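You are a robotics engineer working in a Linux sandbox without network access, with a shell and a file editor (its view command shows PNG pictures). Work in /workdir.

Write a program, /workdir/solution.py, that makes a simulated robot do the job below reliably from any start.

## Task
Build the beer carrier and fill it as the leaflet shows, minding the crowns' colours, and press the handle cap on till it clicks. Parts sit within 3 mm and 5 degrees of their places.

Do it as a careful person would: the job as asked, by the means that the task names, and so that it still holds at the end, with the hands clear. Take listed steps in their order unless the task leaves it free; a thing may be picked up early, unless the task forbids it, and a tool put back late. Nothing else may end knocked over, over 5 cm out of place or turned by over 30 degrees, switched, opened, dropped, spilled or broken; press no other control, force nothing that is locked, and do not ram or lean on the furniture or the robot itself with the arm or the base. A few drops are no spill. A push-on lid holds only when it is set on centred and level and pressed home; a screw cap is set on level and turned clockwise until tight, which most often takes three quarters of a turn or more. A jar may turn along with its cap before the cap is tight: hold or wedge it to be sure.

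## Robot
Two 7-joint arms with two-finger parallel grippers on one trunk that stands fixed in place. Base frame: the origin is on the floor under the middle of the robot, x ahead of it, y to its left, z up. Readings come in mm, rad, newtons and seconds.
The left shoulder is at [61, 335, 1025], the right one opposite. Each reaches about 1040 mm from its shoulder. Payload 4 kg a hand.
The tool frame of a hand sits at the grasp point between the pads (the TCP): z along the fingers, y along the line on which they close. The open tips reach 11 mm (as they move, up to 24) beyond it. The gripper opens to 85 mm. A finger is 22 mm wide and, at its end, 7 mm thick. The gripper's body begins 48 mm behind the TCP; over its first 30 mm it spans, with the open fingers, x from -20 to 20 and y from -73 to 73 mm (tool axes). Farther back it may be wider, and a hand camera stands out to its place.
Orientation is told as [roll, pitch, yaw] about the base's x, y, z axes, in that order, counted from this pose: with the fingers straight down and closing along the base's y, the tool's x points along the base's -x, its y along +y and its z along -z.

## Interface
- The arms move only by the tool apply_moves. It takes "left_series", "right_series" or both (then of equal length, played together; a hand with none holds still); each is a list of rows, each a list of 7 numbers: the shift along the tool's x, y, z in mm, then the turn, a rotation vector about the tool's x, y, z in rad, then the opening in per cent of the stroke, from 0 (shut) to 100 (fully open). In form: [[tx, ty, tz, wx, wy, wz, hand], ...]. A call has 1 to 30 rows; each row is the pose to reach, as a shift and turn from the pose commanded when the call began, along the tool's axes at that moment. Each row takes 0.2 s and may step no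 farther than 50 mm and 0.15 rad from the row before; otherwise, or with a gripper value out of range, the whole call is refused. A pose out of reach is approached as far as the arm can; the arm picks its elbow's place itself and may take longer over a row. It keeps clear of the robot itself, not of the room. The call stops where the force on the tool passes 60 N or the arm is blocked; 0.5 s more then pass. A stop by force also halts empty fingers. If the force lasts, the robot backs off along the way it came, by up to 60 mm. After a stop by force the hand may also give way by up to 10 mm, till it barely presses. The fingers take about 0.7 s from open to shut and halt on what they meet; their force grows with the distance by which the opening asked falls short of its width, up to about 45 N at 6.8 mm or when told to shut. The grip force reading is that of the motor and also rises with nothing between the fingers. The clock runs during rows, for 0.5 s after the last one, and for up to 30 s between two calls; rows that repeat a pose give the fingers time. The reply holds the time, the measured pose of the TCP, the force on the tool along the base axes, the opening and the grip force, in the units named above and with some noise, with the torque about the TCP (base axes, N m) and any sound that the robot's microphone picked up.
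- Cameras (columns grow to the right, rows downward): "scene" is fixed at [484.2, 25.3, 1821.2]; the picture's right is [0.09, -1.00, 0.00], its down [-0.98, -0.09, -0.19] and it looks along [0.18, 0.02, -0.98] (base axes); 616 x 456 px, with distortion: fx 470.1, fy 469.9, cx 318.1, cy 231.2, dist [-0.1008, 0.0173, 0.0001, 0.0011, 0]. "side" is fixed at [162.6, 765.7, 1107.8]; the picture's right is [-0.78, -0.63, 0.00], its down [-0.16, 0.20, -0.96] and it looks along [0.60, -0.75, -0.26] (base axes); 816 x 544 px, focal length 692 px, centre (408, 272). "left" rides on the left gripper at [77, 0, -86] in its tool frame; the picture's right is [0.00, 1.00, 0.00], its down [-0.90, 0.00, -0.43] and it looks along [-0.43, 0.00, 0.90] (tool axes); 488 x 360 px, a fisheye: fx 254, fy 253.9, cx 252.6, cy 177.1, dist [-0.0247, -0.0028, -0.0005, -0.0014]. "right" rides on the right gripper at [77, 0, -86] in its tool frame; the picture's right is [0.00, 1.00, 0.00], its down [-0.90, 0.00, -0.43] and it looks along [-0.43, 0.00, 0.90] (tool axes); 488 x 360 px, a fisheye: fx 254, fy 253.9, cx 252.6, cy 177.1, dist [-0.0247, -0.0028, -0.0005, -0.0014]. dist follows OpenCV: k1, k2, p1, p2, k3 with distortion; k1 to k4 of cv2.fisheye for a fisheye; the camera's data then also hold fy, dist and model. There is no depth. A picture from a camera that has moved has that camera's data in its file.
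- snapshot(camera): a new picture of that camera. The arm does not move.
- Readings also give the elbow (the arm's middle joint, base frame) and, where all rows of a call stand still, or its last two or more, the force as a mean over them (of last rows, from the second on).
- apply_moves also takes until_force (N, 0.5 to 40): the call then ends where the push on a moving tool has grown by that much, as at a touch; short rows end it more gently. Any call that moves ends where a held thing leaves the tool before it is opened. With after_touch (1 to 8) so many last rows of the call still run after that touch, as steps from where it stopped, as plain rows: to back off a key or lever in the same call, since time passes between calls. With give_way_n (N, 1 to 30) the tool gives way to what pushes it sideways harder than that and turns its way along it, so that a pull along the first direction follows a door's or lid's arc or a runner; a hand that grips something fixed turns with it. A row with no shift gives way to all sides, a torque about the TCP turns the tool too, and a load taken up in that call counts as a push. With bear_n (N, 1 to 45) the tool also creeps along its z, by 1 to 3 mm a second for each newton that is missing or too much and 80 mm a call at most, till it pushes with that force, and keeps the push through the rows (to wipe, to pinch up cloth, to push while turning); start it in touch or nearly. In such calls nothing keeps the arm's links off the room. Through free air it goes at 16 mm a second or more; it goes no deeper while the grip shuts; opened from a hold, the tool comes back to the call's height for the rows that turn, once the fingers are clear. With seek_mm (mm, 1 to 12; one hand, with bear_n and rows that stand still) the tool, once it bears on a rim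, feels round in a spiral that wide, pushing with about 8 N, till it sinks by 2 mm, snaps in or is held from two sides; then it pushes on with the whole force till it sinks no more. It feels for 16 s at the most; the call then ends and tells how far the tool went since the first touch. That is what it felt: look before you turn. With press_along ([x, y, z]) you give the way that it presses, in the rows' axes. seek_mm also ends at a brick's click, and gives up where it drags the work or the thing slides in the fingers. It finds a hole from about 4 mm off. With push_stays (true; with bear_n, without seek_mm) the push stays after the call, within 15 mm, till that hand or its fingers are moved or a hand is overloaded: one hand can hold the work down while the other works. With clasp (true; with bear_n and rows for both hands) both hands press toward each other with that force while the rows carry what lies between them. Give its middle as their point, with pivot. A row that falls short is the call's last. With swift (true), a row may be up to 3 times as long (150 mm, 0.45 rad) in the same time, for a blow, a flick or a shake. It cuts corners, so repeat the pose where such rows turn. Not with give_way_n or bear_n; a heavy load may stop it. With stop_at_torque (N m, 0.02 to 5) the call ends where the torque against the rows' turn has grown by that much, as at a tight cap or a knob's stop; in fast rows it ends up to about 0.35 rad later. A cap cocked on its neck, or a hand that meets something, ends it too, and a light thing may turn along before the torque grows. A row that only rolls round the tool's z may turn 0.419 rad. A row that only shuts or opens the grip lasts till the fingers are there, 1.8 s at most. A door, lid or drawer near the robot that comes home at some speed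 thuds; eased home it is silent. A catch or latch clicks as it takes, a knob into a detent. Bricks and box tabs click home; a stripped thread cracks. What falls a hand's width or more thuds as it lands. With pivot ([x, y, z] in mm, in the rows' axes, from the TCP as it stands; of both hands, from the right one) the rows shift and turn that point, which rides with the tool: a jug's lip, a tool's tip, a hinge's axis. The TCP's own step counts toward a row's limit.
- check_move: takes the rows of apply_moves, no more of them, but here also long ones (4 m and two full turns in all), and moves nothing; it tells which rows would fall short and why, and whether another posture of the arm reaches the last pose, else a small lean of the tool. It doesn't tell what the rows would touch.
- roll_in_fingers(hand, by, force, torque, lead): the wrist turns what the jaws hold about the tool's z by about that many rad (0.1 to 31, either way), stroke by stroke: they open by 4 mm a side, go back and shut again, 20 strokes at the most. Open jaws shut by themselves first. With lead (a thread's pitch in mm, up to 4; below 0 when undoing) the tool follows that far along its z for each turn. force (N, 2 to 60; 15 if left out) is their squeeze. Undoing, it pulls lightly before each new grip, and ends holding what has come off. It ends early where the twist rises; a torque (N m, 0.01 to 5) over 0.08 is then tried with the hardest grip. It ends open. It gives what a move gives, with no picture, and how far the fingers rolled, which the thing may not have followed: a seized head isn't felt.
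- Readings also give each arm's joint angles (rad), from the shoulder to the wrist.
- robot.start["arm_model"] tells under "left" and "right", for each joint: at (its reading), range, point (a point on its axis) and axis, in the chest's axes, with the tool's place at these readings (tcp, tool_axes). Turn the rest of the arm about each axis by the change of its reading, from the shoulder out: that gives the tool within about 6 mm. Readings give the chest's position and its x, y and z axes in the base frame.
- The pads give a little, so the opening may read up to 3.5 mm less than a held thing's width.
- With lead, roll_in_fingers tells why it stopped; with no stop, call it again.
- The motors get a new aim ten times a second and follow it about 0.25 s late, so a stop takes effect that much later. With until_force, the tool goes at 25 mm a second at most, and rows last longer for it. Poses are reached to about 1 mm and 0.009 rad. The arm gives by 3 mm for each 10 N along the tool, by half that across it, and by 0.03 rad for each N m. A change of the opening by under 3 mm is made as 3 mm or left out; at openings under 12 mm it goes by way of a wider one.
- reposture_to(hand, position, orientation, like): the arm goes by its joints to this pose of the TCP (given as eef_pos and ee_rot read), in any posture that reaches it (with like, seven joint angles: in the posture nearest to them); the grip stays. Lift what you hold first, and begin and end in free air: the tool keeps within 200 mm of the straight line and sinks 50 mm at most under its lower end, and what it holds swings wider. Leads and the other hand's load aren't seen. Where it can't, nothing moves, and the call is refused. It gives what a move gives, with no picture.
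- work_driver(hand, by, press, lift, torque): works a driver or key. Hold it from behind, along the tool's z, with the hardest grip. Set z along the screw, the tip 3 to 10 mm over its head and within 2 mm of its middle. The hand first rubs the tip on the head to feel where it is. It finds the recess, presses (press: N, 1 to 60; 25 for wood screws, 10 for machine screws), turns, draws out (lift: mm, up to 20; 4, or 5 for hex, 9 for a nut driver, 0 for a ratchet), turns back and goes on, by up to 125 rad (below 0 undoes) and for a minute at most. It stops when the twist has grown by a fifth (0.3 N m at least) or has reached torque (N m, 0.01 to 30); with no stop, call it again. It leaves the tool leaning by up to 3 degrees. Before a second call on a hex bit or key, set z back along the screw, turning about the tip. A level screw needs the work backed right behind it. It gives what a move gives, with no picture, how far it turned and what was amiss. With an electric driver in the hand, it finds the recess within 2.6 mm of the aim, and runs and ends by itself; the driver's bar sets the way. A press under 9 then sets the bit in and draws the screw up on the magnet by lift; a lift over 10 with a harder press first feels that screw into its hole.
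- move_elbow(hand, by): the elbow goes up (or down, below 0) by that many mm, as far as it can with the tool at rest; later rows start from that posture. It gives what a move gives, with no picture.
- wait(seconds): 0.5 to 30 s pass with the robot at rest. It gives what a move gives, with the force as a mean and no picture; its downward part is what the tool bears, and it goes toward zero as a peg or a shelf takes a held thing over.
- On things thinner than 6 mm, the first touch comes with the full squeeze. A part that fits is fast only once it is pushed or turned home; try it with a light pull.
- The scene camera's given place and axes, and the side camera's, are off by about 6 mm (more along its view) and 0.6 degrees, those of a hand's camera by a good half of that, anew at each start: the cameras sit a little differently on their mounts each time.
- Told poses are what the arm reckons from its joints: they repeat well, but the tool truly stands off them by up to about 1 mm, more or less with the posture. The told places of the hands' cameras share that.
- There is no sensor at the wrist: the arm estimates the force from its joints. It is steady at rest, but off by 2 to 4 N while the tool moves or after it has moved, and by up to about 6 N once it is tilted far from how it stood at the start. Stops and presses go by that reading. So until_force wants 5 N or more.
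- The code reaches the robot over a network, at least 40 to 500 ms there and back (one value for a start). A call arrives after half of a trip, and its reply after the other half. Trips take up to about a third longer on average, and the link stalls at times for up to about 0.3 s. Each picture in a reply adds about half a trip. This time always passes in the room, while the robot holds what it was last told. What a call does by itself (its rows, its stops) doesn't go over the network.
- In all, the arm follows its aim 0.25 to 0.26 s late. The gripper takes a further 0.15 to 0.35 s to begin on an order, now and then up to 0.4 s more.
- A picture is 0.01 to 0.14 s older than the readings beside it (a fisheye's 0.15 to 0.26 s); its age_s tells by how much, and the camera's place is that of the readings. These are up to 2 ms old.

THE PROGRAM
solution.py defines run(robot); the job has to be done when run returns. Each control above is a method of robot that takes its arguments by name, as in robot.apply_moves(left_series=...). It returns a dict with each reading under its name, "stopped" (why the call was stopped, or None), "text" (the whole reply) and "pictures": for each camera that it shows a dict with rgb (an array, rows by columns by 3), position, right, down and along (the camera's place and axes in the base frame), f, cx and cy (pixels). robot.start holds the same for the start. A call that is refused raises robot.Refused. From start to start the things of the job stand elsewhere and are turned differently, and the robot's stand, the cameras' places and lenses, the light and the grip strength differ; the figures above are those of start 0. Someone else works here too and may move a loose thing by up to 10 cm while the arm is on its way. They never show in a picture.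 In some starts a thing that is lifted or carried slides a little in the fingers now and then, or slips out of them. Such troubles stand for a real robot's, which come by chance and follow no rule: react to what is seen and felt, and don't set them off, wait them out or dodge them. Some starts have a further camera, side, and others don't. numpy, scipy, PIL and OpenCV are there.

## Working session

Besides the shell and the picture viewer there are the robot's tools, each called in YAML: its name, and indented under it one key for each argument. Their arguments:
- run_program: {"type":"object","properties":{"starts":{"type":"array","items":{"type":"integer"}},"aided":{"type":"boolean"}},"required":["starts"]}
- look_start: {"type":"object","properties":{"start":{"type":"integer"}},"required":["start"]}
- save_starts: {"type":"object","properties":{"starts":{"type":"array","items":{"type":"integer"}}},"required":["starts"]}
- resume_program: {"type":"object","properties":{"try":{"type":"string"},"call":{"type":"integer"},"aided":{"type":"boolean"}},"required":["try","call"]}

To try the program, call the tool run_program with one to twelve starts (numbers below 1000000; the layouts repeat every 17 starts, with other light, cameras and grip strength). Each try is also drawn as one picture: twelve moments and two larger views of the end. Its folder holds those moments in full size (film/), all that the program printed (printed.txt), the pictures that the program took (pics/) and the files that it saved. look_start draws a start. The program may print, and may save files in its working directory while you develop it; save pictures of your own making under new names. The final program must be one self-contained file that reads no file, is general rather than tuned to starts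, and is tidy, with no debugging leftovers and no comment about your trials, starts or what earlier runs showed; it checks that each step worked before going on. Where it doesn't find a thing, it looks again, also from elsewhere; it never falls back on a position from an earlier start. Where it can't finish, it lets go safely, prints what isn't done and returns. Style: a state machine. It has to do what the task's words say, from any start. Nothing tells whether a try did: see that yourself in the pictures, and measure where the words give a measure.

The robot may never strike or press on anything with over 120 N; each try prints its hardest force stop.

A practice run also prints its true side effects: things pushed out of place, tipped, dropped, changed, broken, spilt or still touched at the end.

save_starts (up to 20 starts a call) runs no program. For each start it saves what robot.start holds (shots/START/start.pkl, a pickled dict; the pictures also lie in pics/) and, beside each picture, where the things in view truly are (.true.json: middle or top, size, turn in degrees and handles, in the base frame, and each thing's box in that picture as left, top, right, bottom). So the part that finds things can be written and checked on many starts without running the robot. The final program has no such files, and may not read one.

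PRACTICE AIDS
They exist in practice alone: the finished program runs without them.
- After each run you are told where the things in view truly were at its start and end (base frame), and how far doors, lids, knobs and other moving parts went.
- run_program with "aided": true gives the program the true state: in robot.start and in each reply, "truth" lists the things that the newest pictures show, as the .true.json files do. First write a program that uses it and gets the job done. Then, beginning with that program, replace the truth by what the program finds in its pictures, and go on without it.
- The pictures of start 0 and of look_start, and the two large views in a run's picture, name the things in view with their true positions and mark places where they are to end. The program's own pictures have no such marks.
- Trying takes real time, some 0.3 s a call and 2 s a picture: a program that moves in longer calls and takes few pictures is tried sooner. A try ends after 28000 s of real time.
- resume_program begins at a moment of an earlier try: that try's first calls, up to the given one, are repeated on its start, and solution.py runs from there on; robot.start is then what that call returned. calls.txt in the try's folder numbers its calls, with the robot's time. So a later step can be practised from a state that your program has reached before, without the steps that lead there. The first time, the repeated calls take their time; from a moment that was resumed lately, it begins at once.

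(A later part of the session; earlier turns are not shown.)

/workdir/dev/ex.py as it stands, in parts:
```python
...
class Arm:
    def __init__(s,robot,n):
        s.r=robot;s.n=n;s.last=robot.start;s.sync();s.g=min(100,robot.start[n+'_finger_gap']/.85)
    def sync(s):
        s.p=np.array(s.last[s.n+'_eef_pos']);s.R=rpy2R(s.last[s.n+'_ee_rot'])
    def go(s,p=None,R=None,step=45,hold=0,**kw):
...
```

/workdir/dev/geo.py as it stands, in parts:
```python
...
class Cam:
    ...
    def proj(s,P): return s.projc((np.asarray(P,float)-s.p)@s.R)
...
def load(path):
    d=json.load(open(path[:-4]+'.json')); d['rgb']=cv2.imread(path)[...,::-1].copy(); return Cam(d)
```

View /workdir/v/a.png

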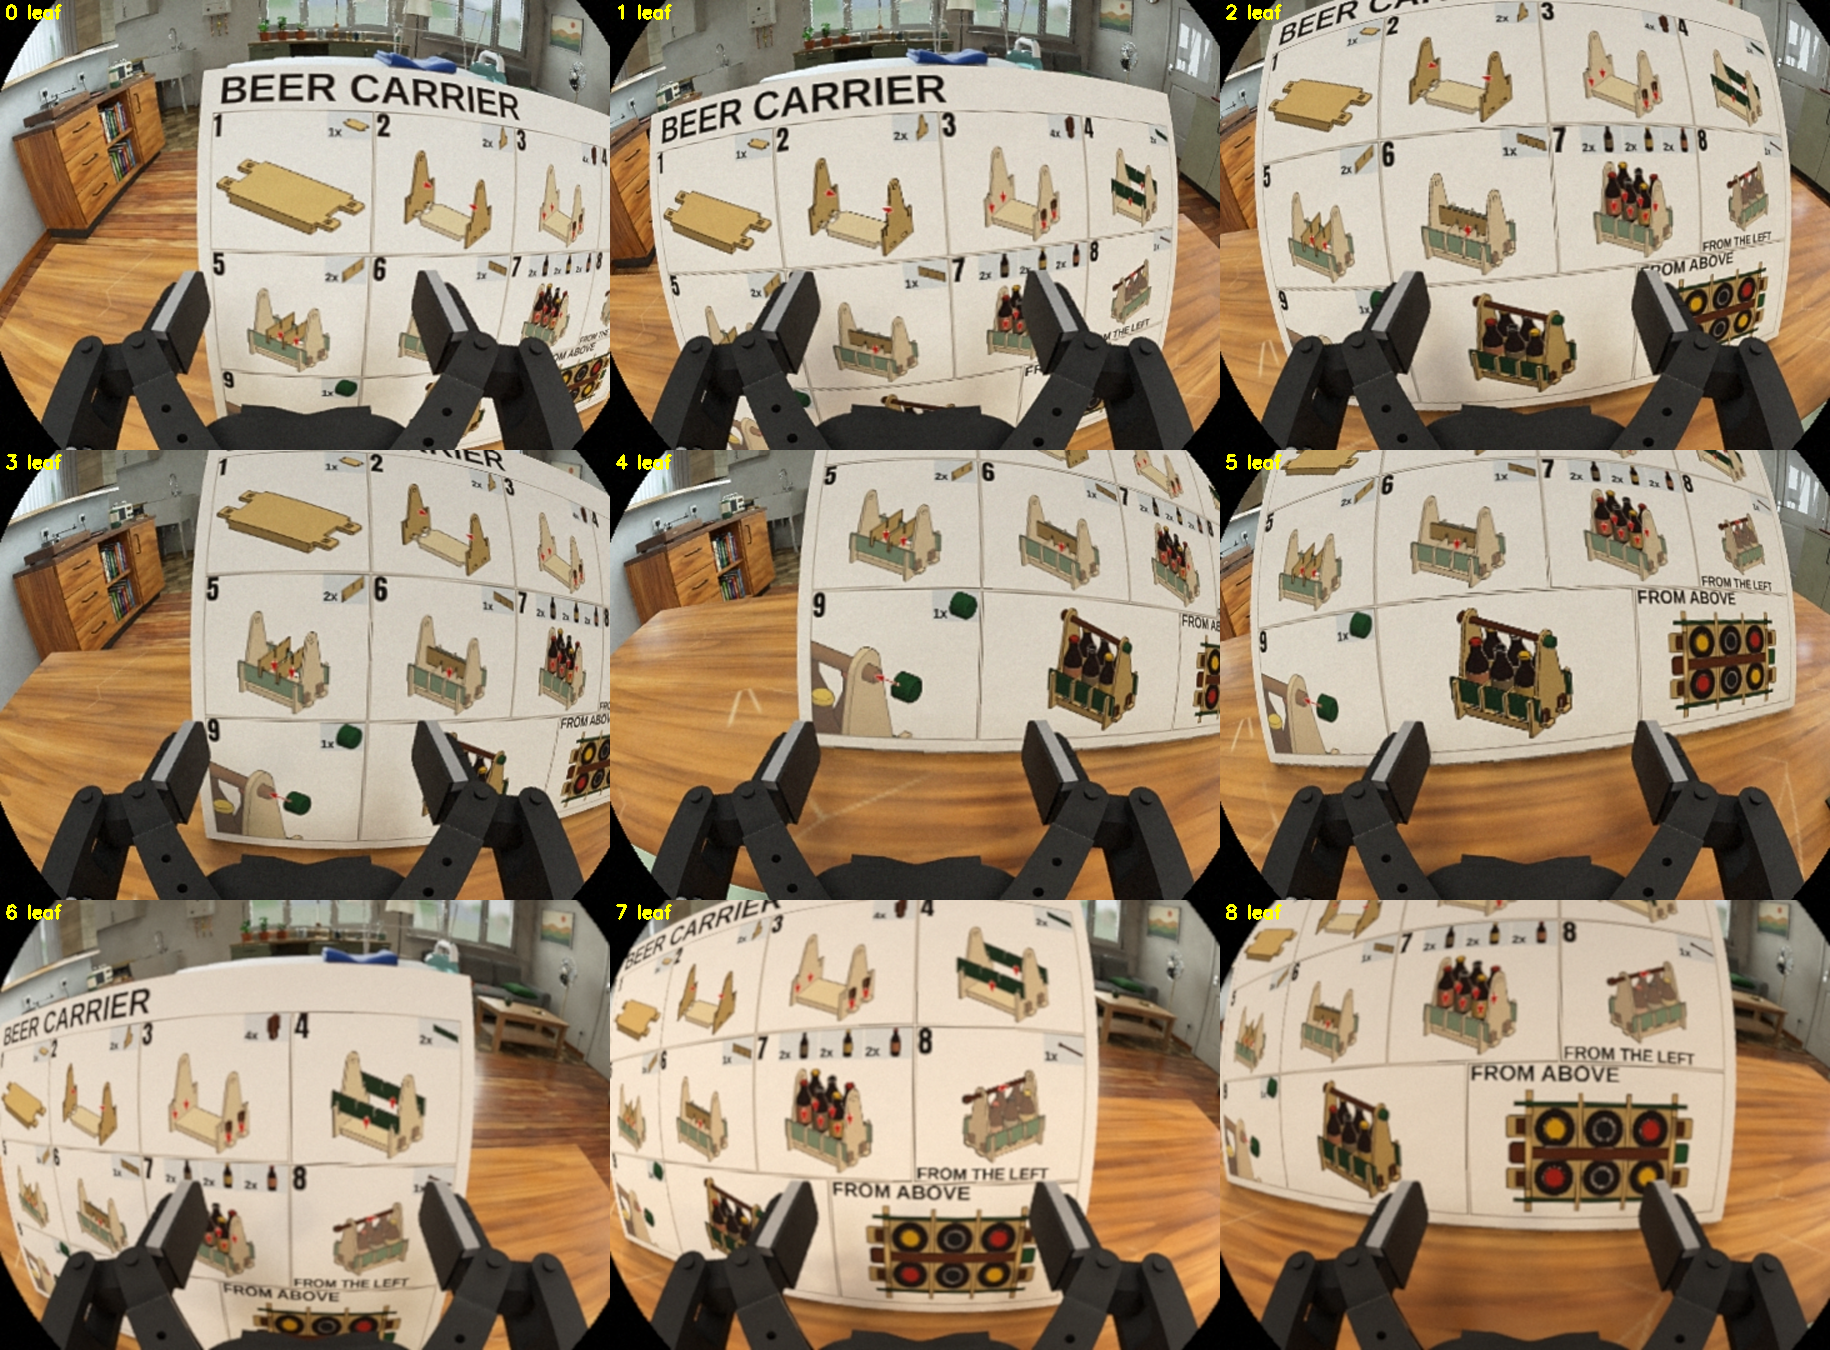

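View /workdir/v/b.png

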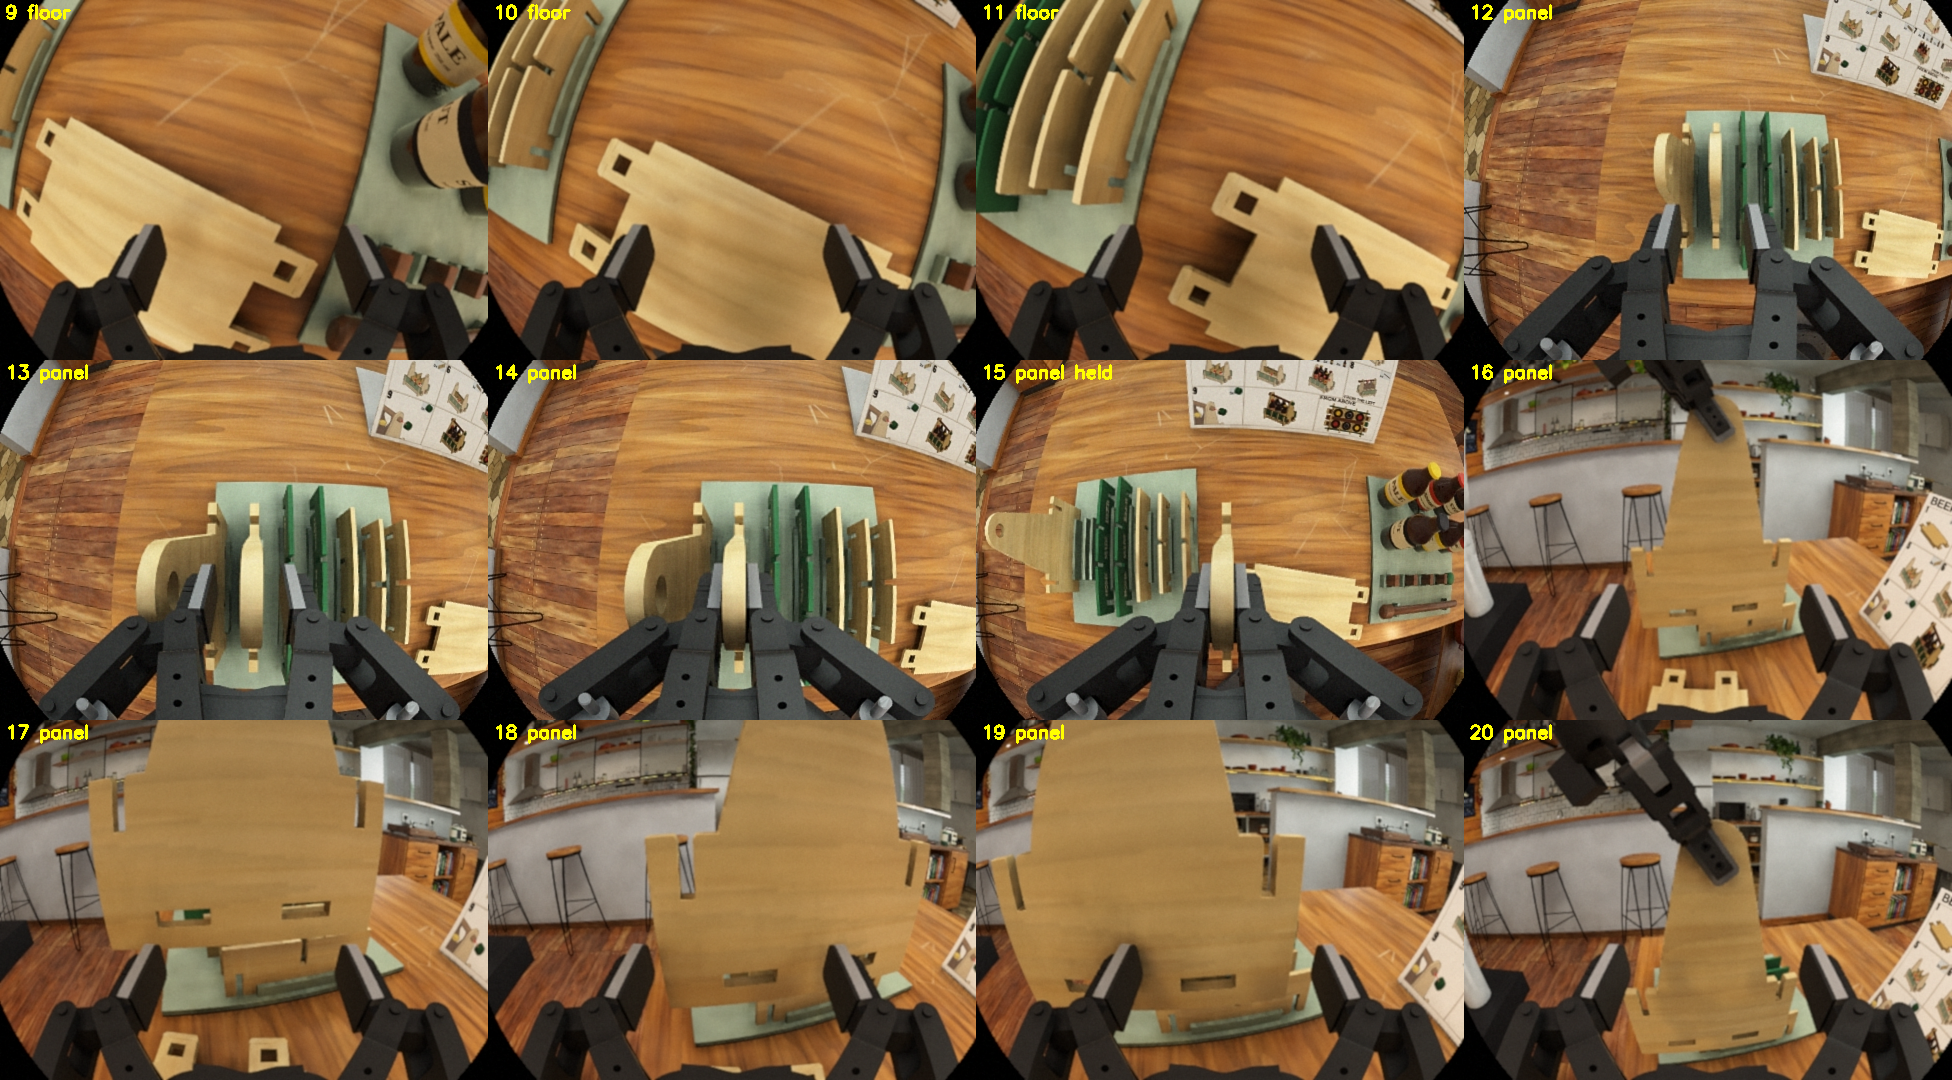

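```bash
cd /workdir/dev && cat > ortho.py <<'EOF'
from geo import *
def ortho(cam,o,ax,ay,xr,yr,ppm=5,grid=10):
    xs=np.arange(xr[0],xr[1],1/ppm); ys=np.arange(yr[1],yr[0],-1/ppm)
    X,Y=np.meshgrid(xs,ys); P=np.array(o,float)+X[...,None]*np.array(ax,float)+Y[...,None]*np.array(ay,float)
    uv=cam.proj(P).astype(np.float32)
    im=cv2.remap(np.ascontiguousarray(cam.rgb[...,::-1]),uv[...,0],uv[...,1],cv2.INTER_CUBIC)
    if grid:
        for x in np.arange(np.ceil(xr[0]/grid)*grid,xr[1],grid):
            for y in np.arange(np.ceil(yr[0]/grid)*grid,yr[1],grid):
                c=(int(round((x-xr[0])*ppm)),int(round((yr[1]-y)*ppm)))
                cv2.circle(im,c,1,(255,0,0) if x*y else (0,0,255),-1)
            cv2.putText(im,str(int(x)),(int((x-xr[0])*ppm)-10,12),0,.35,(0,255,255),1)
        for y in np.arange(np.ceil(yr[0]/grid)*grid,yr[1],grid): cv2.putText(im,str(int(y)),(0,int((yr[1]-y)*ppm)+4),0,.35,(0,255,255),1)
    return im
EOF
python3 -c "
from ortho import *
c=load('../runs/002_start0/pics/019_left.png')
a=np.radians(-99);ax=[np.cos(a),np.sin(a),0];ay=[-np.sin(a),np.cos(a),0]
cv2.imwrite('../v/a.png',ortho(c,[673,41,764],ax,ay,(-145,145),(-75,75),5))
log=pickle.load(open('../runs/003_start0/log.pkl','rb'))
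i1=ortho(Cam(log[17]),[644,145.5,831],[1,0,0],[0,0,1],(-100,100),(-10,130),5)
i2=ortho(Cam(log[20]),[644,145.5,831],[1,0,0],[0,0,1],(-60,60),(120,260),5)
cv2.imwrite('../v/b.png',np.hstack([i1,i2]))
"
```

```text
(no output)
```

View /workdir/v/a.png

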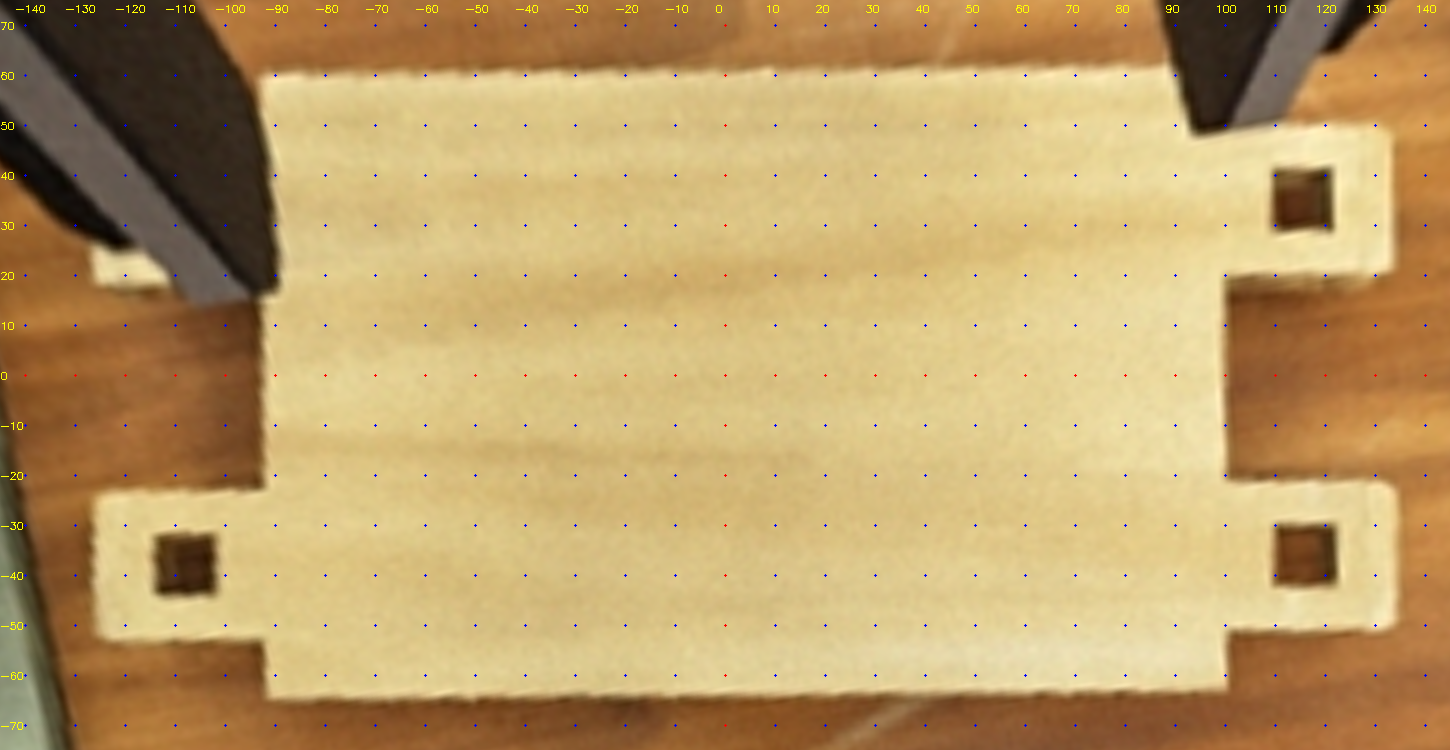

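View /workdir/v/b.png

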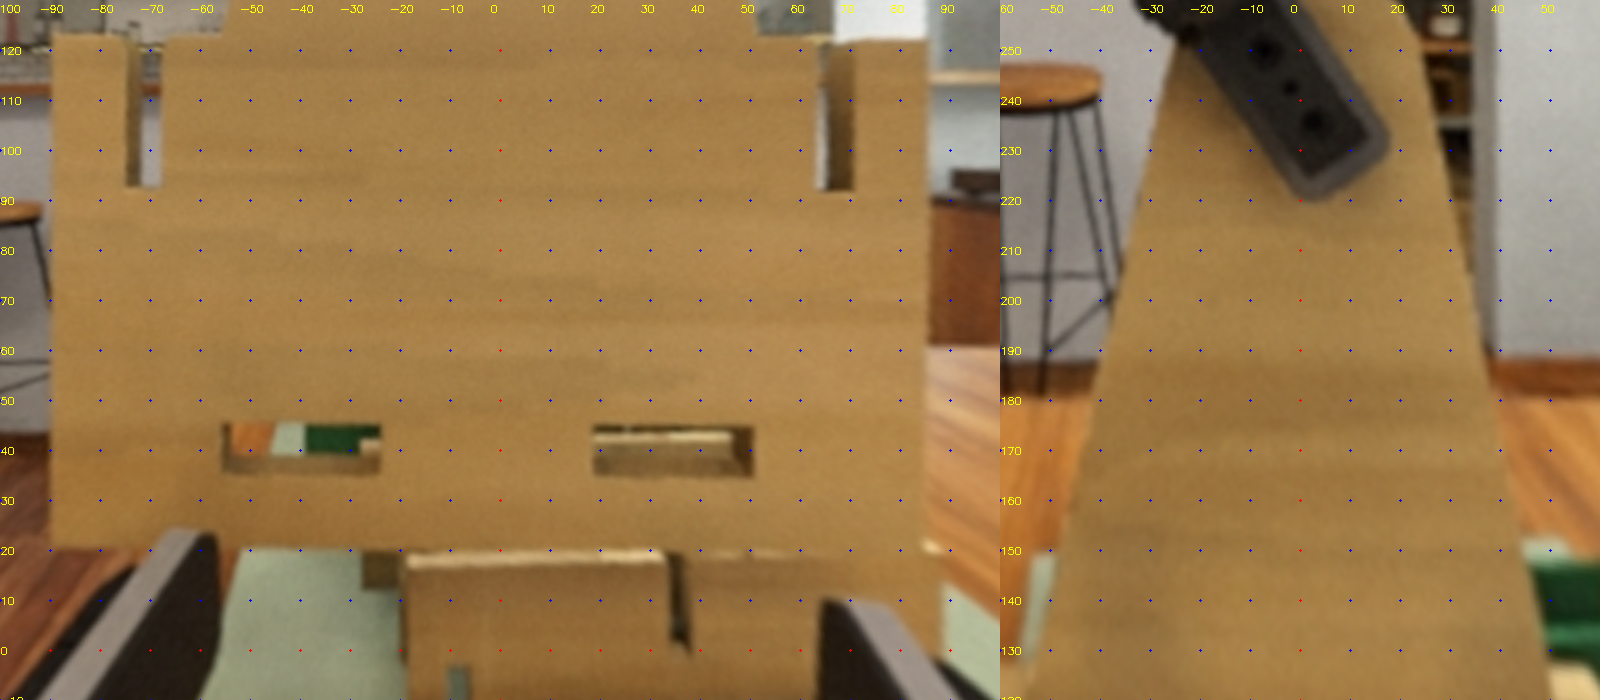

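```bash
cd /workdir/dev && cat > p1_geometry.py <<'EOF'
# ----------------------------------------------------------------------------
# Poses (4 x 4 matrices, mm) and cameras
# ----------------------------------------------------------------------------

TOOL_AT_REST = np.diag([-1.0, 1.0, -1.0])
UP = np.array([0.0, 0.0, 1.0])


def pose(position=(0, 0, 0), rotation=None):
    t = np.eye(4)
    t[:3, 3] = position
    if rotation is not None:
        t[:3, :3] = rotation
    return t


def shift(x=0.0, y=0.0, z=0.0):
    return pose((x, y, z))


def turn(axis, degrees):
    return pose(rotation=Rotation.from_euler(axis, degrees, degrees=True).as_matrix())


def inverse(t):
    return pose(-t[:3, :3].T @ t[:3, 3], t[:3, :3].T)


def apply(t, points):
    return np.asarray(points, float) @ t[:3, :3].T + t[:3, 3]


def nudge(six):
    """The pose for a shift and a rotation vector."""
    return pose(six[:3], Rotation.from_rotvec(six[3:]).as_matrix())


def offset(a, b):
    """Shift and rotation vector that lead from pose a to pose b, in a's axes."""
    t = inverse(a) @ b
    return np.r_[t[:3, 3], Rotation.from_matrix(t[:3, :3]).as_rotvec()]


def heading(t):
    """Direction of the pose's x axis seen from above, in degrees."""
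    return math.degrees(math.atan2(t[1, 0], t[0, 0]))


def upright(position, degrees):
    return shift(*position) @ turn("z", degrees)


def wrap(degrees, period=360.0):
    return (degrees + period / 2) % period - period / 2


def unit(v):
    return v / np.maximum(np.linalg.norm(v, axis=-1, keepdims=True), 1e-9)


def hand_pose(position, azimuth, tilt):
    """Fingers down, then tilted towards the azimuth; the camera rides on the upper side."""
    return upright(position, azimuth) @ turn("y", -tilt) @ turn("x", 180)


class View:
    """A picture and the camera that took it."""

    def __init__(self, name, picture, mount=None):
        axes = np.array([picture["right"], picture["down"], picture["along"]], float).T
        self.name = name
        self.told = pose(picture["position"], Rotation.from_matrix(axes).as_matrix())
        self.pose = self.told if mount is None else self.told @ mount
        self.focal = np.array([picture["f"], picture.get("fy", picture["f"])], float)
        self.centre = np.array([picture["cx"], picture["cy"]], float)
        self.fisheye = picture.get("model") == "fisheye"
        self.dist = np.r_[np.asarray(picture.get("dist", []), float), np.zeros(5)][:5]
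        self.image = np.asarray(picture["rgb"], np.float32)
        self.hands = []

    def pixels(self, local):
        """Pixels of points given in the camera's own axes."""
        k = self.dist
        if self.fisheye:
            r = np.hypot(local[..., 0], local[..., 1]) + 1e-9
            a = np.minimum(np.arctan2(r, local[..., 2]), 1.45)
            a2 = a * a
            bent = a * (1 + a2 * (k[0] + a2 * (k[1] + a2 * (k[2] + a2 * k[3]))))
            flat = local[..., :2] * (bent / r)[..., None]
        else:
            depth = np.maximum(local[..., 2], 1.0)
            x, y = np.clip(local[..., 0] / depth, -1.5, 1.5), np.clip(local[..., 1] / depth, -1.5, 1.5)
            r2 = x * x + y * y
            gain = 1 + r2 * (k[0] + r2 * (k[1] + r2 * k[4]))
            flat = np.stack([x * gain + 2 * k[2] * x * y + k[3] * (r2 + 2 * x * x),
                             y * gain + 2 * k[3] * x * y + k[2] * (r2 + 2 * y * y)], -1)
        return flat * self.focal + self.centre

    def project(self, points):
        return self.pixels(apply(inverse(self.pose), points))

    def shows(self, pixels, margin=3.0):
        height, width = self.image.shape[:2]
        inside = ((pixels >= margin) & (pixels <= np.array([width, height]) - 1 - margin)).all(-1)
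        if self.fisheye:
            inside &= np.linalg.norm((pixels - self.centre) / self.focal, axis=-1) < 1.02
        return inside

    def colours(self, pixels):
        """The picture sampled at a two-dimensional array of pixels."""
        grid = pixels.astype(np.float32)
        return cv2.remap(self.image, grid[..., 0], grid[..., 1], cv2.INTER_CUBIC,
                         borderMode=cv2.BORDER_REPLICATE)
EOF
cat > p2_solids.py <<'EOF'
# ----------------------------------------------------------------------------
# Solids: every thing is a union of extruded outlines
# ----------------------------------------------------------------------------

ALONG_Z = np.eye(3)
ALONG_Y = np.array([[1.0, 0, 0], [0, 0, -1], [0, 1, 0]])
ALONG_X = np.array([[0.0, 0, 1], [1, 0, 0], [0, 1, 0]])


class Prism:
    """An outline with holes, extruded from low to high. Its axes map (u, v, depth) to the solid's."""

    def __init__(self, outline, low, high, axes=ALONG_Z, holes=(), drawn=True):
        self.rings = [self.wound(outline, 1)] + [self.wound(hole, -1) for hole in holes]
        self.low, self.high, self.axes, self.drawn = low, high, axes, drawn
        self.starts = np.vstack(self.rings)
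        self.sides = np.vstack([np.roll(ring, -1, 0) - ring for ring in self.rings])
        self.box = np.array([np.r_[self.starts.min(0), low], np.r_[self.starts.max(0), high]])

    @staticmethod
    def wound(ring, sense):
        ring = np.array(ring, float)
        following = np.roll(ring, -1, 0)
        area = np.sum(ring[:, 0] * following[:, 1] - ring[:, 1] * following[:, 0])
        return ring if area * sense > 0 else ring[::-1]

    def encloses(self, flat):
        rel = flat[:, None] - self.starts
        spans = (rel[..., 1] < 0) != (rel[..., 1] < self.sides[:, 1])
        left = (self.sides[:, 0] * rel[..., 1] - self.sides[:, 1] * rel[..., 0]) * self.sides[:, 1] > 0
        return (spans & left).sum(1) % 2 == 1

    def distance(self, points):
        """Signed distance of points, below zero inside."""
        local = points @ self.axes
        rel = local[:, None, :2] - self.starts
        along = np.clip((rel * self.sides).sum(-1) / (self.sides ** 2).sum(-1), 0, 1)
        across = np.linalg.norm(rel - along[..., None] * self.sides, axis=-1).min(1)
        across[self.encloses(local[:, :2])] *= -1
        deep = np.maximum(self.low - local[:, 2], local[:, 2] - self.high)
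        outside = np.hypot(np.maximum(across, 0), np.maximum(deep, 0))
        return outside + np.minimum(np.maximum(across, deep), 0)

    def blocks(self, points, eye):
        """Which sight lines from the points to the eye pass through the prism."""
        local = points @ self.axes
        ray = eye @ self.axes - local
        ray[np.abs(ray) < 1e-6] = 1e-6
        limits = (self.box[:, None] - local) / ray
        enter = np.maximum(limits.min(0).max(1), 0)
        leave = np.minimum(limits.max(0).min(1), 1)
        hit = leave > enter
        if hit.any():
            first = local[hit, :2] + ray[hit, :2] * enter[hit, None]
            way = ray[hit, :2] * (leave - enter)[hit, None]
            rel = self.starts - first[:, None]
            det = way[:, None, 0] * self.sides[:, 1] - way[:, None, 1] * self.sides[:, 0]
            det[np.abs(det) < 1e-9] = 1e-9
            on_way = (rel[..., 0] * self.sides[:, 1] - rel[..., 1] * self.sides[:, 0]) / det
            on_side = (rel[..., 0] * way[:, None, 1] - rel[..., 1] * way[:, None, 0]) / det
            crosses = ((on_way > 0) & (on_way < 1) & (on_side >= 0) & (on_side <= 1)).any(1)
            hit[hit] = crosses | self.encloses(first + way / 2)
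        return hit

    def edges(self, spacing):
        """Rows of point, direction, both faces' normals and whether the edge is sharp."""
        rows = []

        def add(a, b, first, second, sharp):
            length = np.linalg.norm(b - a)
            trim = 1.0 if length > 4.5 else 0.0
            count = int(max(1, round((length - 2 * trim) / (spacing if length > 25 else spacing / 2))))
            for s in trim + (np.arange(count) + 0.5) * (length - 2 * trim) / count:
                rows.append(np.r_[a + (b - a) * s / length, (b - a) / length, first, second, sharp])

        for ring in self.rings:
            sides = unit(np.roll(ring, -1, 0) - ring)
            normals = np.c_[sides[:, 1], -sides[:, 0], np.zeros(len(ring))]
            for i, corner in enumerate(ring):
                following = ring[(i + 1) % len(ring)]
                add(np.r_[corner, self.low], np.r_[following, self.low], normals[i], -UP, 1)
                add(np.r_[corner, self.high], np.r_[following, self.high], normals[i], UP, 1)
                add(np.r_[corner, self.low], np.r_[corner, self.high], normals[i - 1], normals[i],
                    normals[i - 1] @ normals[i] < 0.5)
        rows = np.array(rows)
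        rows[:, :12] = (rows[:, :12].reshape(-1, 3) @ self.axes.T).reshape(-1, 12)
        return rows


class Solid:
    def __init__(self, prisms, spacing=4.0):
        self.prisms, self.spacing = prisms, spacing
        corners = np.vstack([p.box @ p.axes.T for p in prisms])
        self.box = np.array([corners.min(0), corners.max(0)])

    @functools.cached_property
    def edges(self):
        """Edge samples, without the seams where two prisms join."""
        rows = np.vstack([p.edges(self.spacing) for p in self.prisms if p.drawn])
        keep = np.ones(len(rows), bool)
        for sense in (1, -1):
            beside = rows[:, :3] + 0.2 * sense * (rows[:, 6:9] - rows[:, 9:12])
            beside += 0.02 * (rows[:, 6:9] + rows[:, 9:12]) * (rows[:, 12:] == 0)
            for prism in self.prisms:
                own = np.abs(prism.distance(rows[:, :3])) < 1e-6
                flat = np.abs((rows[:, 6:9] * rows[:, 9:12]).sum(1)) < 1e-6
                keep &= ~((prism.distance(beside) < -0.1) & (flat | ~own) & ~self.hollow(prism, rows))
        return rows[keep]

    @staticmethod
    def hollow(prism, rows):
        """Edges in an inner corner of the prism itself."""
        own = np.abs(prism.distance(rows[:, :3])) < 1e-6
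        inner = np.ones(len(rows), bool)
        for sense in (1, -1):
            inner &= prism.distance(rows[:, :3] + 0.2 * sense * (rows[:, 6:9] - rows[:, 9:12])) < -0.1
        return own & inner

    def distance(self, points):
        return np.min([p.distance(points) for p in self.prisms], 0)

    def blocks(self, points, eye):
        hit = np.zeros(len(points), bool)
        for prism in self.prisms:
            hit |= prism.blocks(points, eye)
        return hit


class Thing:
    """A solid at a pose."""

    def __init__(self, name, solid, place):
        self.name, self.solid, self.pose = name, solid, place

    def blocks(self, points, eye):
        back = inverse(self.pose)
        return self.solid.blocks(apply(back, points), apply(back, eye))

    def clearance(self, points, within=30.0):
        """Distance of the nearest of the points, told up to a limit."""
        local = apply(inverse(self.pose), points)
        near = ((local > self.solid.box[0] - within) & (local < self.solid.box[1] + within)).all(1)
        return min(within, self.solid.distance(local[near]).min()) if near.any() else within


def rectangle(u0, u1, v0, v1):
    return [(u0, v0), (u1, v0), (u1, v1), (u0, v1)]


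def circle(radius, u=0.0, v=0.0, corners=32):
    angles = np.arange(corners) * 2 * np.pi / corners
    return np.c_[u + radius * np.cos(angles), v + radius * np.sin(angles)]


def mirrored(half):
    return list(half) + [(-u, v) for u, v in reversed(half) if u != 0]


def block(x0, x1, y0, y1, z0, z1, drawn=True):
    return Prism(rectangle(x0, x1, y0, y1), z0, z1, drawn=drawn)
EOF
cat > p4_fitting.py <<'EOF'
# ----------------------------------------------------------------------------
# Fitting solids to the edges in pictures
# ----------------------------------------------------------------------------

PROFILE_STEP = 0.5


class EdgeMatch:
    """The visible edge samples of one thing in one view, with the picture's contrast across them."""

    def __init__(self, view, thing, scenery, reach):
        self.view, self.thing = view, thing
        rows = thing.solid.edges
        eye = view.pose[:3, 3]
        sight = unit(apply(inverse(thing.pose), eye) - rows[:, :3])
        faces = np.c_[(sight * rows[:, 6:9]).sum(1), (sight * rows[:, 9:12]).sum(1)] > 0
        outline = faces[:, 0] != faces[:, 1]
        points = apply(thing.pose, rows[:, :3])
        seen = (outline | (faces[:, 0] & (rows[:, 12] > 0))) & view.shows(view.project(points))
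        lifted = apply(thing.pose, rows[:, :3] + 0.15 * (rows[:, 6:9] + rows[:, 9:12]) + 0.3 * sight)
        for other in [thing] + [t for t in scenery if t is not thing] + view.hands:
            if seen.any():
                seen[seen] = ~other.blocks(lifted[seen], eye)
        rows, points, outline = rows[seen], points[seen], outline[seen]
        pixels = view.project(points)
        along = view.project(apply(thing.pose, rows[:, :3] + 0.5 * rows[:, 3:6])) - pixels
        keep = np.linalg.norm(along, axis=1) > 0.06
        along = unit(along)
        normal = np.c_[-along[:, 1], along[:, 0]]
        keep &= ~self.crowded(pixels, along, normal, outline)
        self.local, self.pixels, self.normal = rows[keep, :3], pixels[keep], normal[keep]
        self.outline, self.rows = outline[keep], rows[keep]
        self.count = int(keep.sum())
        if self.count:
            self.read_profiles(along[keep], reach)

    @staticmethod
    def crowded(pixels, along, normal, outline):
        """Samples so close beside a parallel edge that the two blur into one."""
        rel = pixels[None] - pixels[:, None]
        across = np.abs(np.einsum("ijk,ik->ij", rel, normal))
        beside = (np.abs(np.einsum("ijk,ik->ij", rel, along)) < 4) & (np.abs(along @ along.T) > 0.95)
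        differs = outline[None] != outline[:, None]
        return (beside & (across < 2.5) & (across > 0.6) & (differs | (across > 1.2))).any(1)

    def read_profiles(self, along, reach):
        self.steps = np.arange(-reach, reach + 0.01, PROFILE_STEP)
        wide = np.arange(-reach - 1, reach + 1.01, PROFILE_STEP)
        line = self.pixels[:, None] + wide[:, None] * self.normal[:, None]
        colour = sum(self.view.colours(line + s * along[:, None]) for s in (-1.2, 0, 1.2)) / 3
        slope = (colour[:, 4:] - colour[:, :-4] + colour[:, 3:-1] - colour[:, 1:-3]) / 3
        level = colour[:, 2:-2].mean(-1)
        size = np.linalg.norm(slope, axis=-1) * np.sqrt(130 / (level + 30))
        before, here, after = size[:, :-2], size[:, 1:-1], size[:, 2:]
        nearby = cv2.dilate(size.astype(np.float32), np.ones((1, 11), np.uint8))[:, 1:-1]
        peak = (here >= before) & (here > after) & (here > 3.0) & (here > 0.4 * nearby)
        bend = np.minimum(before - 2 * here + after, -1e-6)
        self.places = self.steps[1:-1] + PROFILE_STEP * np.clip((before - after) / (2 * bend), -0.5, 0.5)
        self.strength = peak * here ** 2 / (here ** 2 + 9.0 ** 2)

    def slopes(self):
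        """Normal offsets at the present poses, and their change with the thing's and the camera's pose."""
        to_camera = inverse(self.view.pose) @ self.thing.pose
        local = apply(to_camera, self.local)
        pixels = self.view.pixels(local)
        moved = np.stack([self.view.pixels(local + 0.05 * axis) for axis in np.eye(3)], 1)
        by_camera = ((moved - pixels[:, None]) * self.normal[:, None]).sum(-1) / 0.05
        by_thing = by_camera @ to_camera[:3, :3]
        return (((pixels - self.pixels) * self.normal).sum(1),
                np.c_[by_thing, np.cross(self.local, by_thing)],
                -np.c_[by_camera, np.cross(local, by_camera)])

    def nearest(self, offsets, width):
        """For each sample the miss to the likeliest edge near the offset, and that edge's weight."""
        miss = self.places - offsets[:, None]
        weight = self.strength * np.exp(-0.5 * (miss / width) ** 2)
        best = weight.argmax(1)[:, None]
        return np.take_along_axis(miss, best, 1)[:, 0], np.take_along_axis(weight, best, 1)[:, 0]

    def evidence(self, width):
        """How much each place on the profiles looks like an edge, above that profile's average."""
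        spread = np.zeros((self.count, len(self.steps)), np.float32)
        spread[:, 1:-1] = self.strength
        span = int(3 * width / PROFILE_STEP)
        padded = np.pad(spread, ((0, 0), (span, span)))
        for i in range(2 * span + 1):
            gain = math.exp(-0.5 * ((i - span) * PROFILE_STEP / width) ** 2)
            spread = np.maximum(spread, gain * padded[:, i:i + len(self.steps)])
        return spread - spread.mean(1, keepdims=True)


def matches_of(views, things, scenery, reach):
    found = [EdgeMatch(view, thing, scenery, reach) for view in views for thing in things]
    return [match for match in found if match.count >= 4]


def search(views, thing, scenery, spans, width=1.3):
    """Move the thing to the best of a grid of poses; spans are its half ranges along and about its axes."""
    spans = np.asarray(spans, float)
    probes = matches_of(views, [thing], scenery, 2)
    if not probes:
        return
    speeds = np.vstack([m.slopes()[1] for m in probes]) * spans
    reach = float(np.clip(np.ceil(np.percentile(np.abs(speeds).sum(1), 90)) + 3, 5, 60))
    counts = np.ceil(np.percentile(np.abs(speeds), 90, axis=0) / (1.2 * width))
    while np.prod(2 * counts + 1) > 12000:
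        counts, width = np.ceil(counts * 0.8), width / 0.8
    axes = [np.linspace(-1, 1, 2 * int(n) + 1) if n else np.zeros(1) for n in counts]
    grid = np.stack(np.meshgrid(*axes, indexing="ij"), -1).reshape(-1, 6)
    score = np.zeros(len(grid), np.float32)
    for match in matches_of(views, [thing], scenery, reach):
        table = np.pad(match.evidence(width), ((0, 0), (1, 1)))
        speed = (match.slopes()[1] * spans / PROFILE_STEP).astype(np.float32)
        index = (grid.astype(np.float32) @ speed.T + (reach / PROFILE_STEP + 1.5)).astype(np.int32)
        score += table[np.arange(match.count), np.clip(index, 0, table.shape[1] - 1)].sum(1)
    score -= 0.03 * score.max() * (grid ** 2).sum(1)
    thing.pose = thing.pose @ nudge(grid[score.argmax()] * spans)


def refine(views, loose, scenery, mounts=None, widths=(2.0, 1.2, 0.8), play=(0.4, 0.0015)):
    """Least-squares fit of things and cameras to the edges.

    loose maps each thing to its expected pose and the six spreads around that; play is how far
    each view may be off. With mounts (by camera name), these are fitted as well."""
    things = list(loose)
    names = sorted({v.name for v in views}) if mounts is not None else []
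    slot = {key: 6 * i for i, key in enumerate(things + list(views) + names)}
    slack = {view: np.zeros(6) for view in views}
    base = {view: view.pose for view in views}
    for width in widths:
        matches = matches_of(views, things, scenery, math.ceil(2 * width + 2))
        for _ in range(4):
            normal, right = np.zeros((6 * len(slot),) * 2), np.zeros(6 * len(slot))

            def expect(key, miss, spread):
                part = slice(slot[key], slot[key] + 6)
                firmness = 1 / np.maximum(spread, 1e-5) ** 2
                normal[part, part] += np.diag(firmness)
                right[part] += firmness * miss

            for thing, (expected, spread) in loose.items():
                expect(thing, offset(thing.pose, expected), np.asarray(spread, float))
            for view in views:
                expect(view, -slack[view], np.repeat(play, 3))
            for name in names:
                expect(name, offset(mounts[name], np.eye(4)), np.repeat((3.0, 0.006), 3))
            for match in matches:
                offsets, by_thing, by_camera = match.slopes()
                miss, weight = match.nearest(offsets, width)
                keys = [match.thing, match.view] + ([match.view.name] if names else [])
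                slopes = np.hstack([by_thing] + [by_camera] * (len(keys) - 1))
                index = np.concatenate([slot[key] + np.arange(6) for key in keys])
                weighted = slopes.T * weight / 0.7 ** 2
                normal[np.ix_(index, index)] += weighted @ slopes
                right[index] += weighted @ miss
            step = np.linalg.solve(normal, right)
            for thing in things:
                thing.pose = thing.pose @ nudge(step[slot[thing]:][:6])
            for name in names:
                mounts[name] = mounts[name] @ nudge(step[slot[name]:][:6])
            for view in views:
                slack[view] += step[slot[view]:][:6]
                view.pose = (view.told @ mounts[view.name] if names else base[view]) @ nudge(slack[view])
    return np.linalg.inv(normal)


def agreement(views, thing, scenery):
    """The share of the thing's visible outline that lies on edges in the pictures, and its length."""
    weights = [m.nearest(np.zeros(m.count), 0.9)[1][m.outline] for m in matches_of(views, [thing], scenery, 4)]
    weights = np.concatenate(weights + [np.zeros(0)])
    return (float(np.mean(weights > 0.25)) if len(weights) else 0.0), len(weights)
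EOF
cat > p0_head.py <<'EOF'
"""Builds the beer carrier, fills it as the leaflet shows and presses the handle's cap on."""

import functools
import itertools
import math

import cv2
import numpy as np
from scipy.spatial.transform import Rotation
EOF
cat > p3_models.py <<'EOF'
# ----------------------------------------------------------------------------
# The kit's parts and the gripper
# ----------------------------------------------------------------------------

TABLE_Z = 740.0


def floor_solid():
    tenons = [Prism([(end * x, side * 36 + y) for x, y in
                     ((96, -15), (129, -15), (132, -13), (132, 13), (129, 15), (96, 15))], 15, 24,
                    holes=[rectangle(end * 105.4, end * 118.4, side * 36 - 6.5, side * 36 + 6.5)])
              for end in (1, -1) for side in (1, -1)]
    return Solid([block(-96, 96, -63, 63, 0, 24)] + tenons)


def panel_solid():
    crown = [(24 * math.cos(a), 223 + 24 * math.sin(a)) for a in np.radians(np.linspace(12.9, 90, 8))]
    half = [(85, 0), (85, 99), (71.1, 99), (71.1, 69), (63.9, 69), (63.9, 99), (52, 99)] + crown[:-1] + [(0, 247)]
    holes = [rectangle(side * 36 - 15.6, side * 36 + 15.6, 14.4, 24.6) for side in (1, -1)]
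    return Solid([Prism(mirrored(half), -4.5, 4.5, ALONG_Y, holes + [circle(10, 0, 223)])])


def board_solid(length, from_below, from_above, gap_below=7.2):
    outline = [(-length / 2, 0)]
    for x in from_below:
        outline += [(x - gap_below / 2, 0), (x - gap_below / 2, 30), (x + gap_below / 2, 30), (x + gap_below / 2, 0)]
    outline += [(length / 2, 0), (length / 2, 60)]
    for x in reversed(from_above):
        outline += [(x + 3.6, 60), (x + 3.6, 30), (x - 3.6, 30), (x - 3.6, 60)]
    return Solid([Prism(outline + [(-length / 2, 60)], -3, 3, ALONG_Y)])


@functools.lru_cache(maxsize=None)
def gripper_solid(gap, pad=0.0):
    """The hand in tool axes at an opening (whole mm), grown by pad."""
    inward = (85.4 - gap) / 2
    ahead = math.sqrt(57.5 ** 2 - (37 - inward) ** 2) - 44
    swing = math.atan2(44, 37) - math.atan2(44 + ahead, 37 - inward)
    knuckle = np.array([30.6 + 31.7 * math.cos(swing + 0.117), -83.5 - 31.7 * math.sin(swing + 0.117)])
    y, z = gap / 2, ahead
    tip = rectangle(y - pad, y + 7.5 + pad, z - 27, z + 11 + pad)
    link = [(y + 1 - pad, z - 26 + pad), (y + 14 + pad, z - 22 + pad), (y + 31 + pad, z - 37 + pad),
            (knuckle[0] + 7 + pad, knuckle[1]), (knuckle[0], -92), (4, -92), (6 - pad, -72), (y + 1 - pad, z - 37)]
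    prisms = [block(-20 - pad, 20 + pad, -38, 38, -90, -63 + pad),
              Prism(circle(39 + pad, corners=12), -150, -78), Prism(circle(48, corners=12), -310, -150)]
    for side in (1, -1):
        prisms.append(Prism([(side * u, v) for u, v in tip], -11 - pad, 11 + pad, ALONG_X))
        prisms.append(Prism([(side * u, v) for u, v in link], -19.5 - pad, 19.5 + pad, ALONG_X))
    return Solid(prisms, spacing=8.0)


FLOOR = floor_solid()
PANEL = panel_solid()
RAIL = board_solid(244, (-100.5, 100.5), (-33, 33), 10.2)
CROSS_DIVIDER = board_solid(164, (-67.5, 67.5), (0,))
LONG_DIVIDER = board_solid(191, (-33, 33), ())
EOF
cat > lib.py <<'EOF'
import glob,os
_d=os.path.dirname(os.path.abspath(__file__))
for _f in sorted(glob.glob(_d+'/p[0-9]_*.py')):
    exec(compile(open(_f).read(),_f,'exec'))
import pickle,json
np.set_printoptions(precision=2,suppress=True,linewidth=170)
def toolpose(st,n): return pose(st[n+'_eef_pos'],Rotation.from_euler('xyz',st[n+'_ee_rot']).as_matrix()@TOOL_AT_REST)
def logview(d,mounts=None):
    v=View(d['cam'],d,None if mounts is None else mounts.get(d['cam']))
    v.hands=[Thing(n,gripper_solid(round(d['state'][n+'_finger_gap']),2.5),toolpose(d['state'],n)) for n in('left','right')]
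    return v
def pngview(path,mounts=None):
    d=json.load(open(path[:-4]+'.json')); d['rgb']=cv2.imread(path)[...,::-1].copy()
    n=path[:-4].split('_')[-1]; v=View(n,d,None if mounts is None else mounts.get(n))
    if n in('left','right'):
        M=pose([77,0,-86],Rotation.from_matrix(np.array([[0,1,0],[-.9023,0,-.431],[-.431,0,.9023]]).T).as_matrix())
        v.hands=[Thing(n,gripper_solid(85,2.5),v.told@inverse(M))]
    return v
def draw(view,things,scenery,scale=2,width=.9,label=''):
    im=cv2.resize(np.clip(view.image,0,255).astype(np.uint8)[...,::-1],None,fx=scale,fy=scale,interpolation=cv2.INTER_CUBIC)
    for m in matches_of([view],things,scenery,4):
        miss,w=m.nearest(np.zeros(m.count),width)
        for p,ww,o in zip(m.pixels,w,m.outline):
            c=tuple(int(round(x*8)) for x in (p+.5)*scale-.5)
            cv2.circle(im,c,8,((255,0,0) if o else (255,255,0)) if ww>.25 else ((0,0,255) if o else (255,0,255)),-1,cv2.LINE_AA,3)
    cv2.putText(im,label,(5,18),0,.6,(0,255,255),2)
    return im
def sheet(ims,out,cols):
    h=max(i.shape[0] for i in ims);w=max(i.shape[1] for i in ims)
    ims=[np.pad(i,((0,h-i.shape[0]),(0,w-i.shape[1]),(0,0))) for i in ims]
    while len(ims)%cols: ims.append(np.zeros_like(ims[0]))
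    cv2.imwrite(out,np.vstack([np.hstack(ims[i:i+cols]) for i in range(0,len(ims),cols)]))
def show(t): 
    return f"{t[:3,3]} rpy {Rotation.from_matrix(t[:3,:3]).as_euler('xyz',degrees=True)}"
def ortho(view,T,xr,yr,ppm=5,grid=10,plane='xz',at=0):
    xs=np.arange(xr[0],xr[1],1/ppm); ys=np.arange(yr[1],yr[0],-1/ppm)
    X,Y=np.meshgrid(xs,ys); Z=X*0+at
    P=np.stack({'xz':[X,Z,Y],'xy':[X,Y,Z],'yz':[Z,X,Y]}[plane],-1)
    im=np.ascontiguousarray(np.clip(view.colours(view.project(apply(T,P))),0,255).astype(np.uint8)[...,::-1])
    if grid:
        for x in np.arange(np.ceil(xr[0]/grid)*grid,xr[1],grid):
            for y in np.arange(np.ceil(yr[0]/grid)*grid,yr[1],grid):
                c=(int(round((x-xr[0])*ppm)),int(round((yr[1]-y)*ppm)))
                cv2.circle(im,c,1,(255,255,0) if x*y else (0,0,255),-1)
            cv2.putText(im,str(int(x)),(int((x-xr[0])*ppm)-10,12),0,.35,(0,255,255),1)
        for y in np.arange(np.ceil(yr[0]/grid)*grid,yr[1],grid): cv2.putText(im,str(int(y)),(0,int((yr[1]-y)*ppm)+4),0,.35,(0,255,255),1)
    return im
EOF
cat > t1.py <<'EOF'
from lib import *
import time
P='../runs/002_start0/pics/'
mounts={'left':np.eye(4),'right':np.eye(4)}
views=[pngview(P+f'{i:03d}_left.png') for i in (14,16,19,21,23,26,33,35,38)]+[pngview(P+f'{i:03d}_right.png') for i in (43,45,55)]
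f=Thing('floor',FLOOR,upright((673,41,740),-99))
print(len(FLOOR.edges))
t=time.time()
exp=f.pose.copy()
refine(views,{f:(exp,[20,20,.3,.001,.001,.2])},[f],mounts,widths=(5,3,2,1.2,.8))
print(time.time()-t,show(f.pose))
for n in mounts: print(n,offset(np.eye(4),mounts[n])*[1,1,1,57.3,57.3,57.3])
for v in views: print(v.name,agreement([v],f,[f]),offset(v.told@mounts[v.name],v.pose)*[1,1,1,57.3,57.3,57.3])
sheet([draw(views[i],[f],[f]) for i in (2,3,8,10)],'../v/a.png',2)
EOF
python3 t1.py
```

```text
860
0.664156436920166 [671.59  41.02 740.08] rpy [ -0.04  -0.03 -98.72]
left [ 3.75 -0.93 -1.7  -0.19 -0.11  0.22]
right [ 6.4  -3.27  4.27 -0.19 -0.33  0.03]
left (0.9446254071661238, 307) [ 0.19  0.1  -0.14 -0.01  0.04 -0.03]
left (0.7248322147651006, 298) [ 0.26  0.1   0.33 -0.01  0.04 -0.04]
left (0.9076923076923077, 195) [ 0.24  0.03  0.09 -0.06  0.01 -0.05]
left (0.8633540372670807, 322) [ 0.22 -0.2   0.33 -0.04  0.03 -0.03]
left (0.7152777777777778, 288) [-0.42  0.2  -0.07 -0.04 -0.12  0.12]
left (0.7474747474747475, 297) [-0.69 -0.   -0.28  0.06 -0.16  0.03]
left (0.9957627118644068, 236) [ 0.22 -0.55  0.28  0.15  0.12  0.03]
left (1.0, 150) [ 0.11  0.19 -0.02 -0.05  0.04 -0.02]
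left (0.8769230769230769, 130) [-0.06  0.11 -0.56 -0.    0.    0.01]
right (0.7593984962406015, 266) [ 0.03  0.06  0.06 -0.03 -0.02 -0.05]
right (0.7168949771689498, 219) [-0.18  0.02  0.01 -0.02 -0.05  0.05]
right (0.8557993730407524, 319) [ 0.26 -0.14 -0.    0.03  0.05  0.  ]
```

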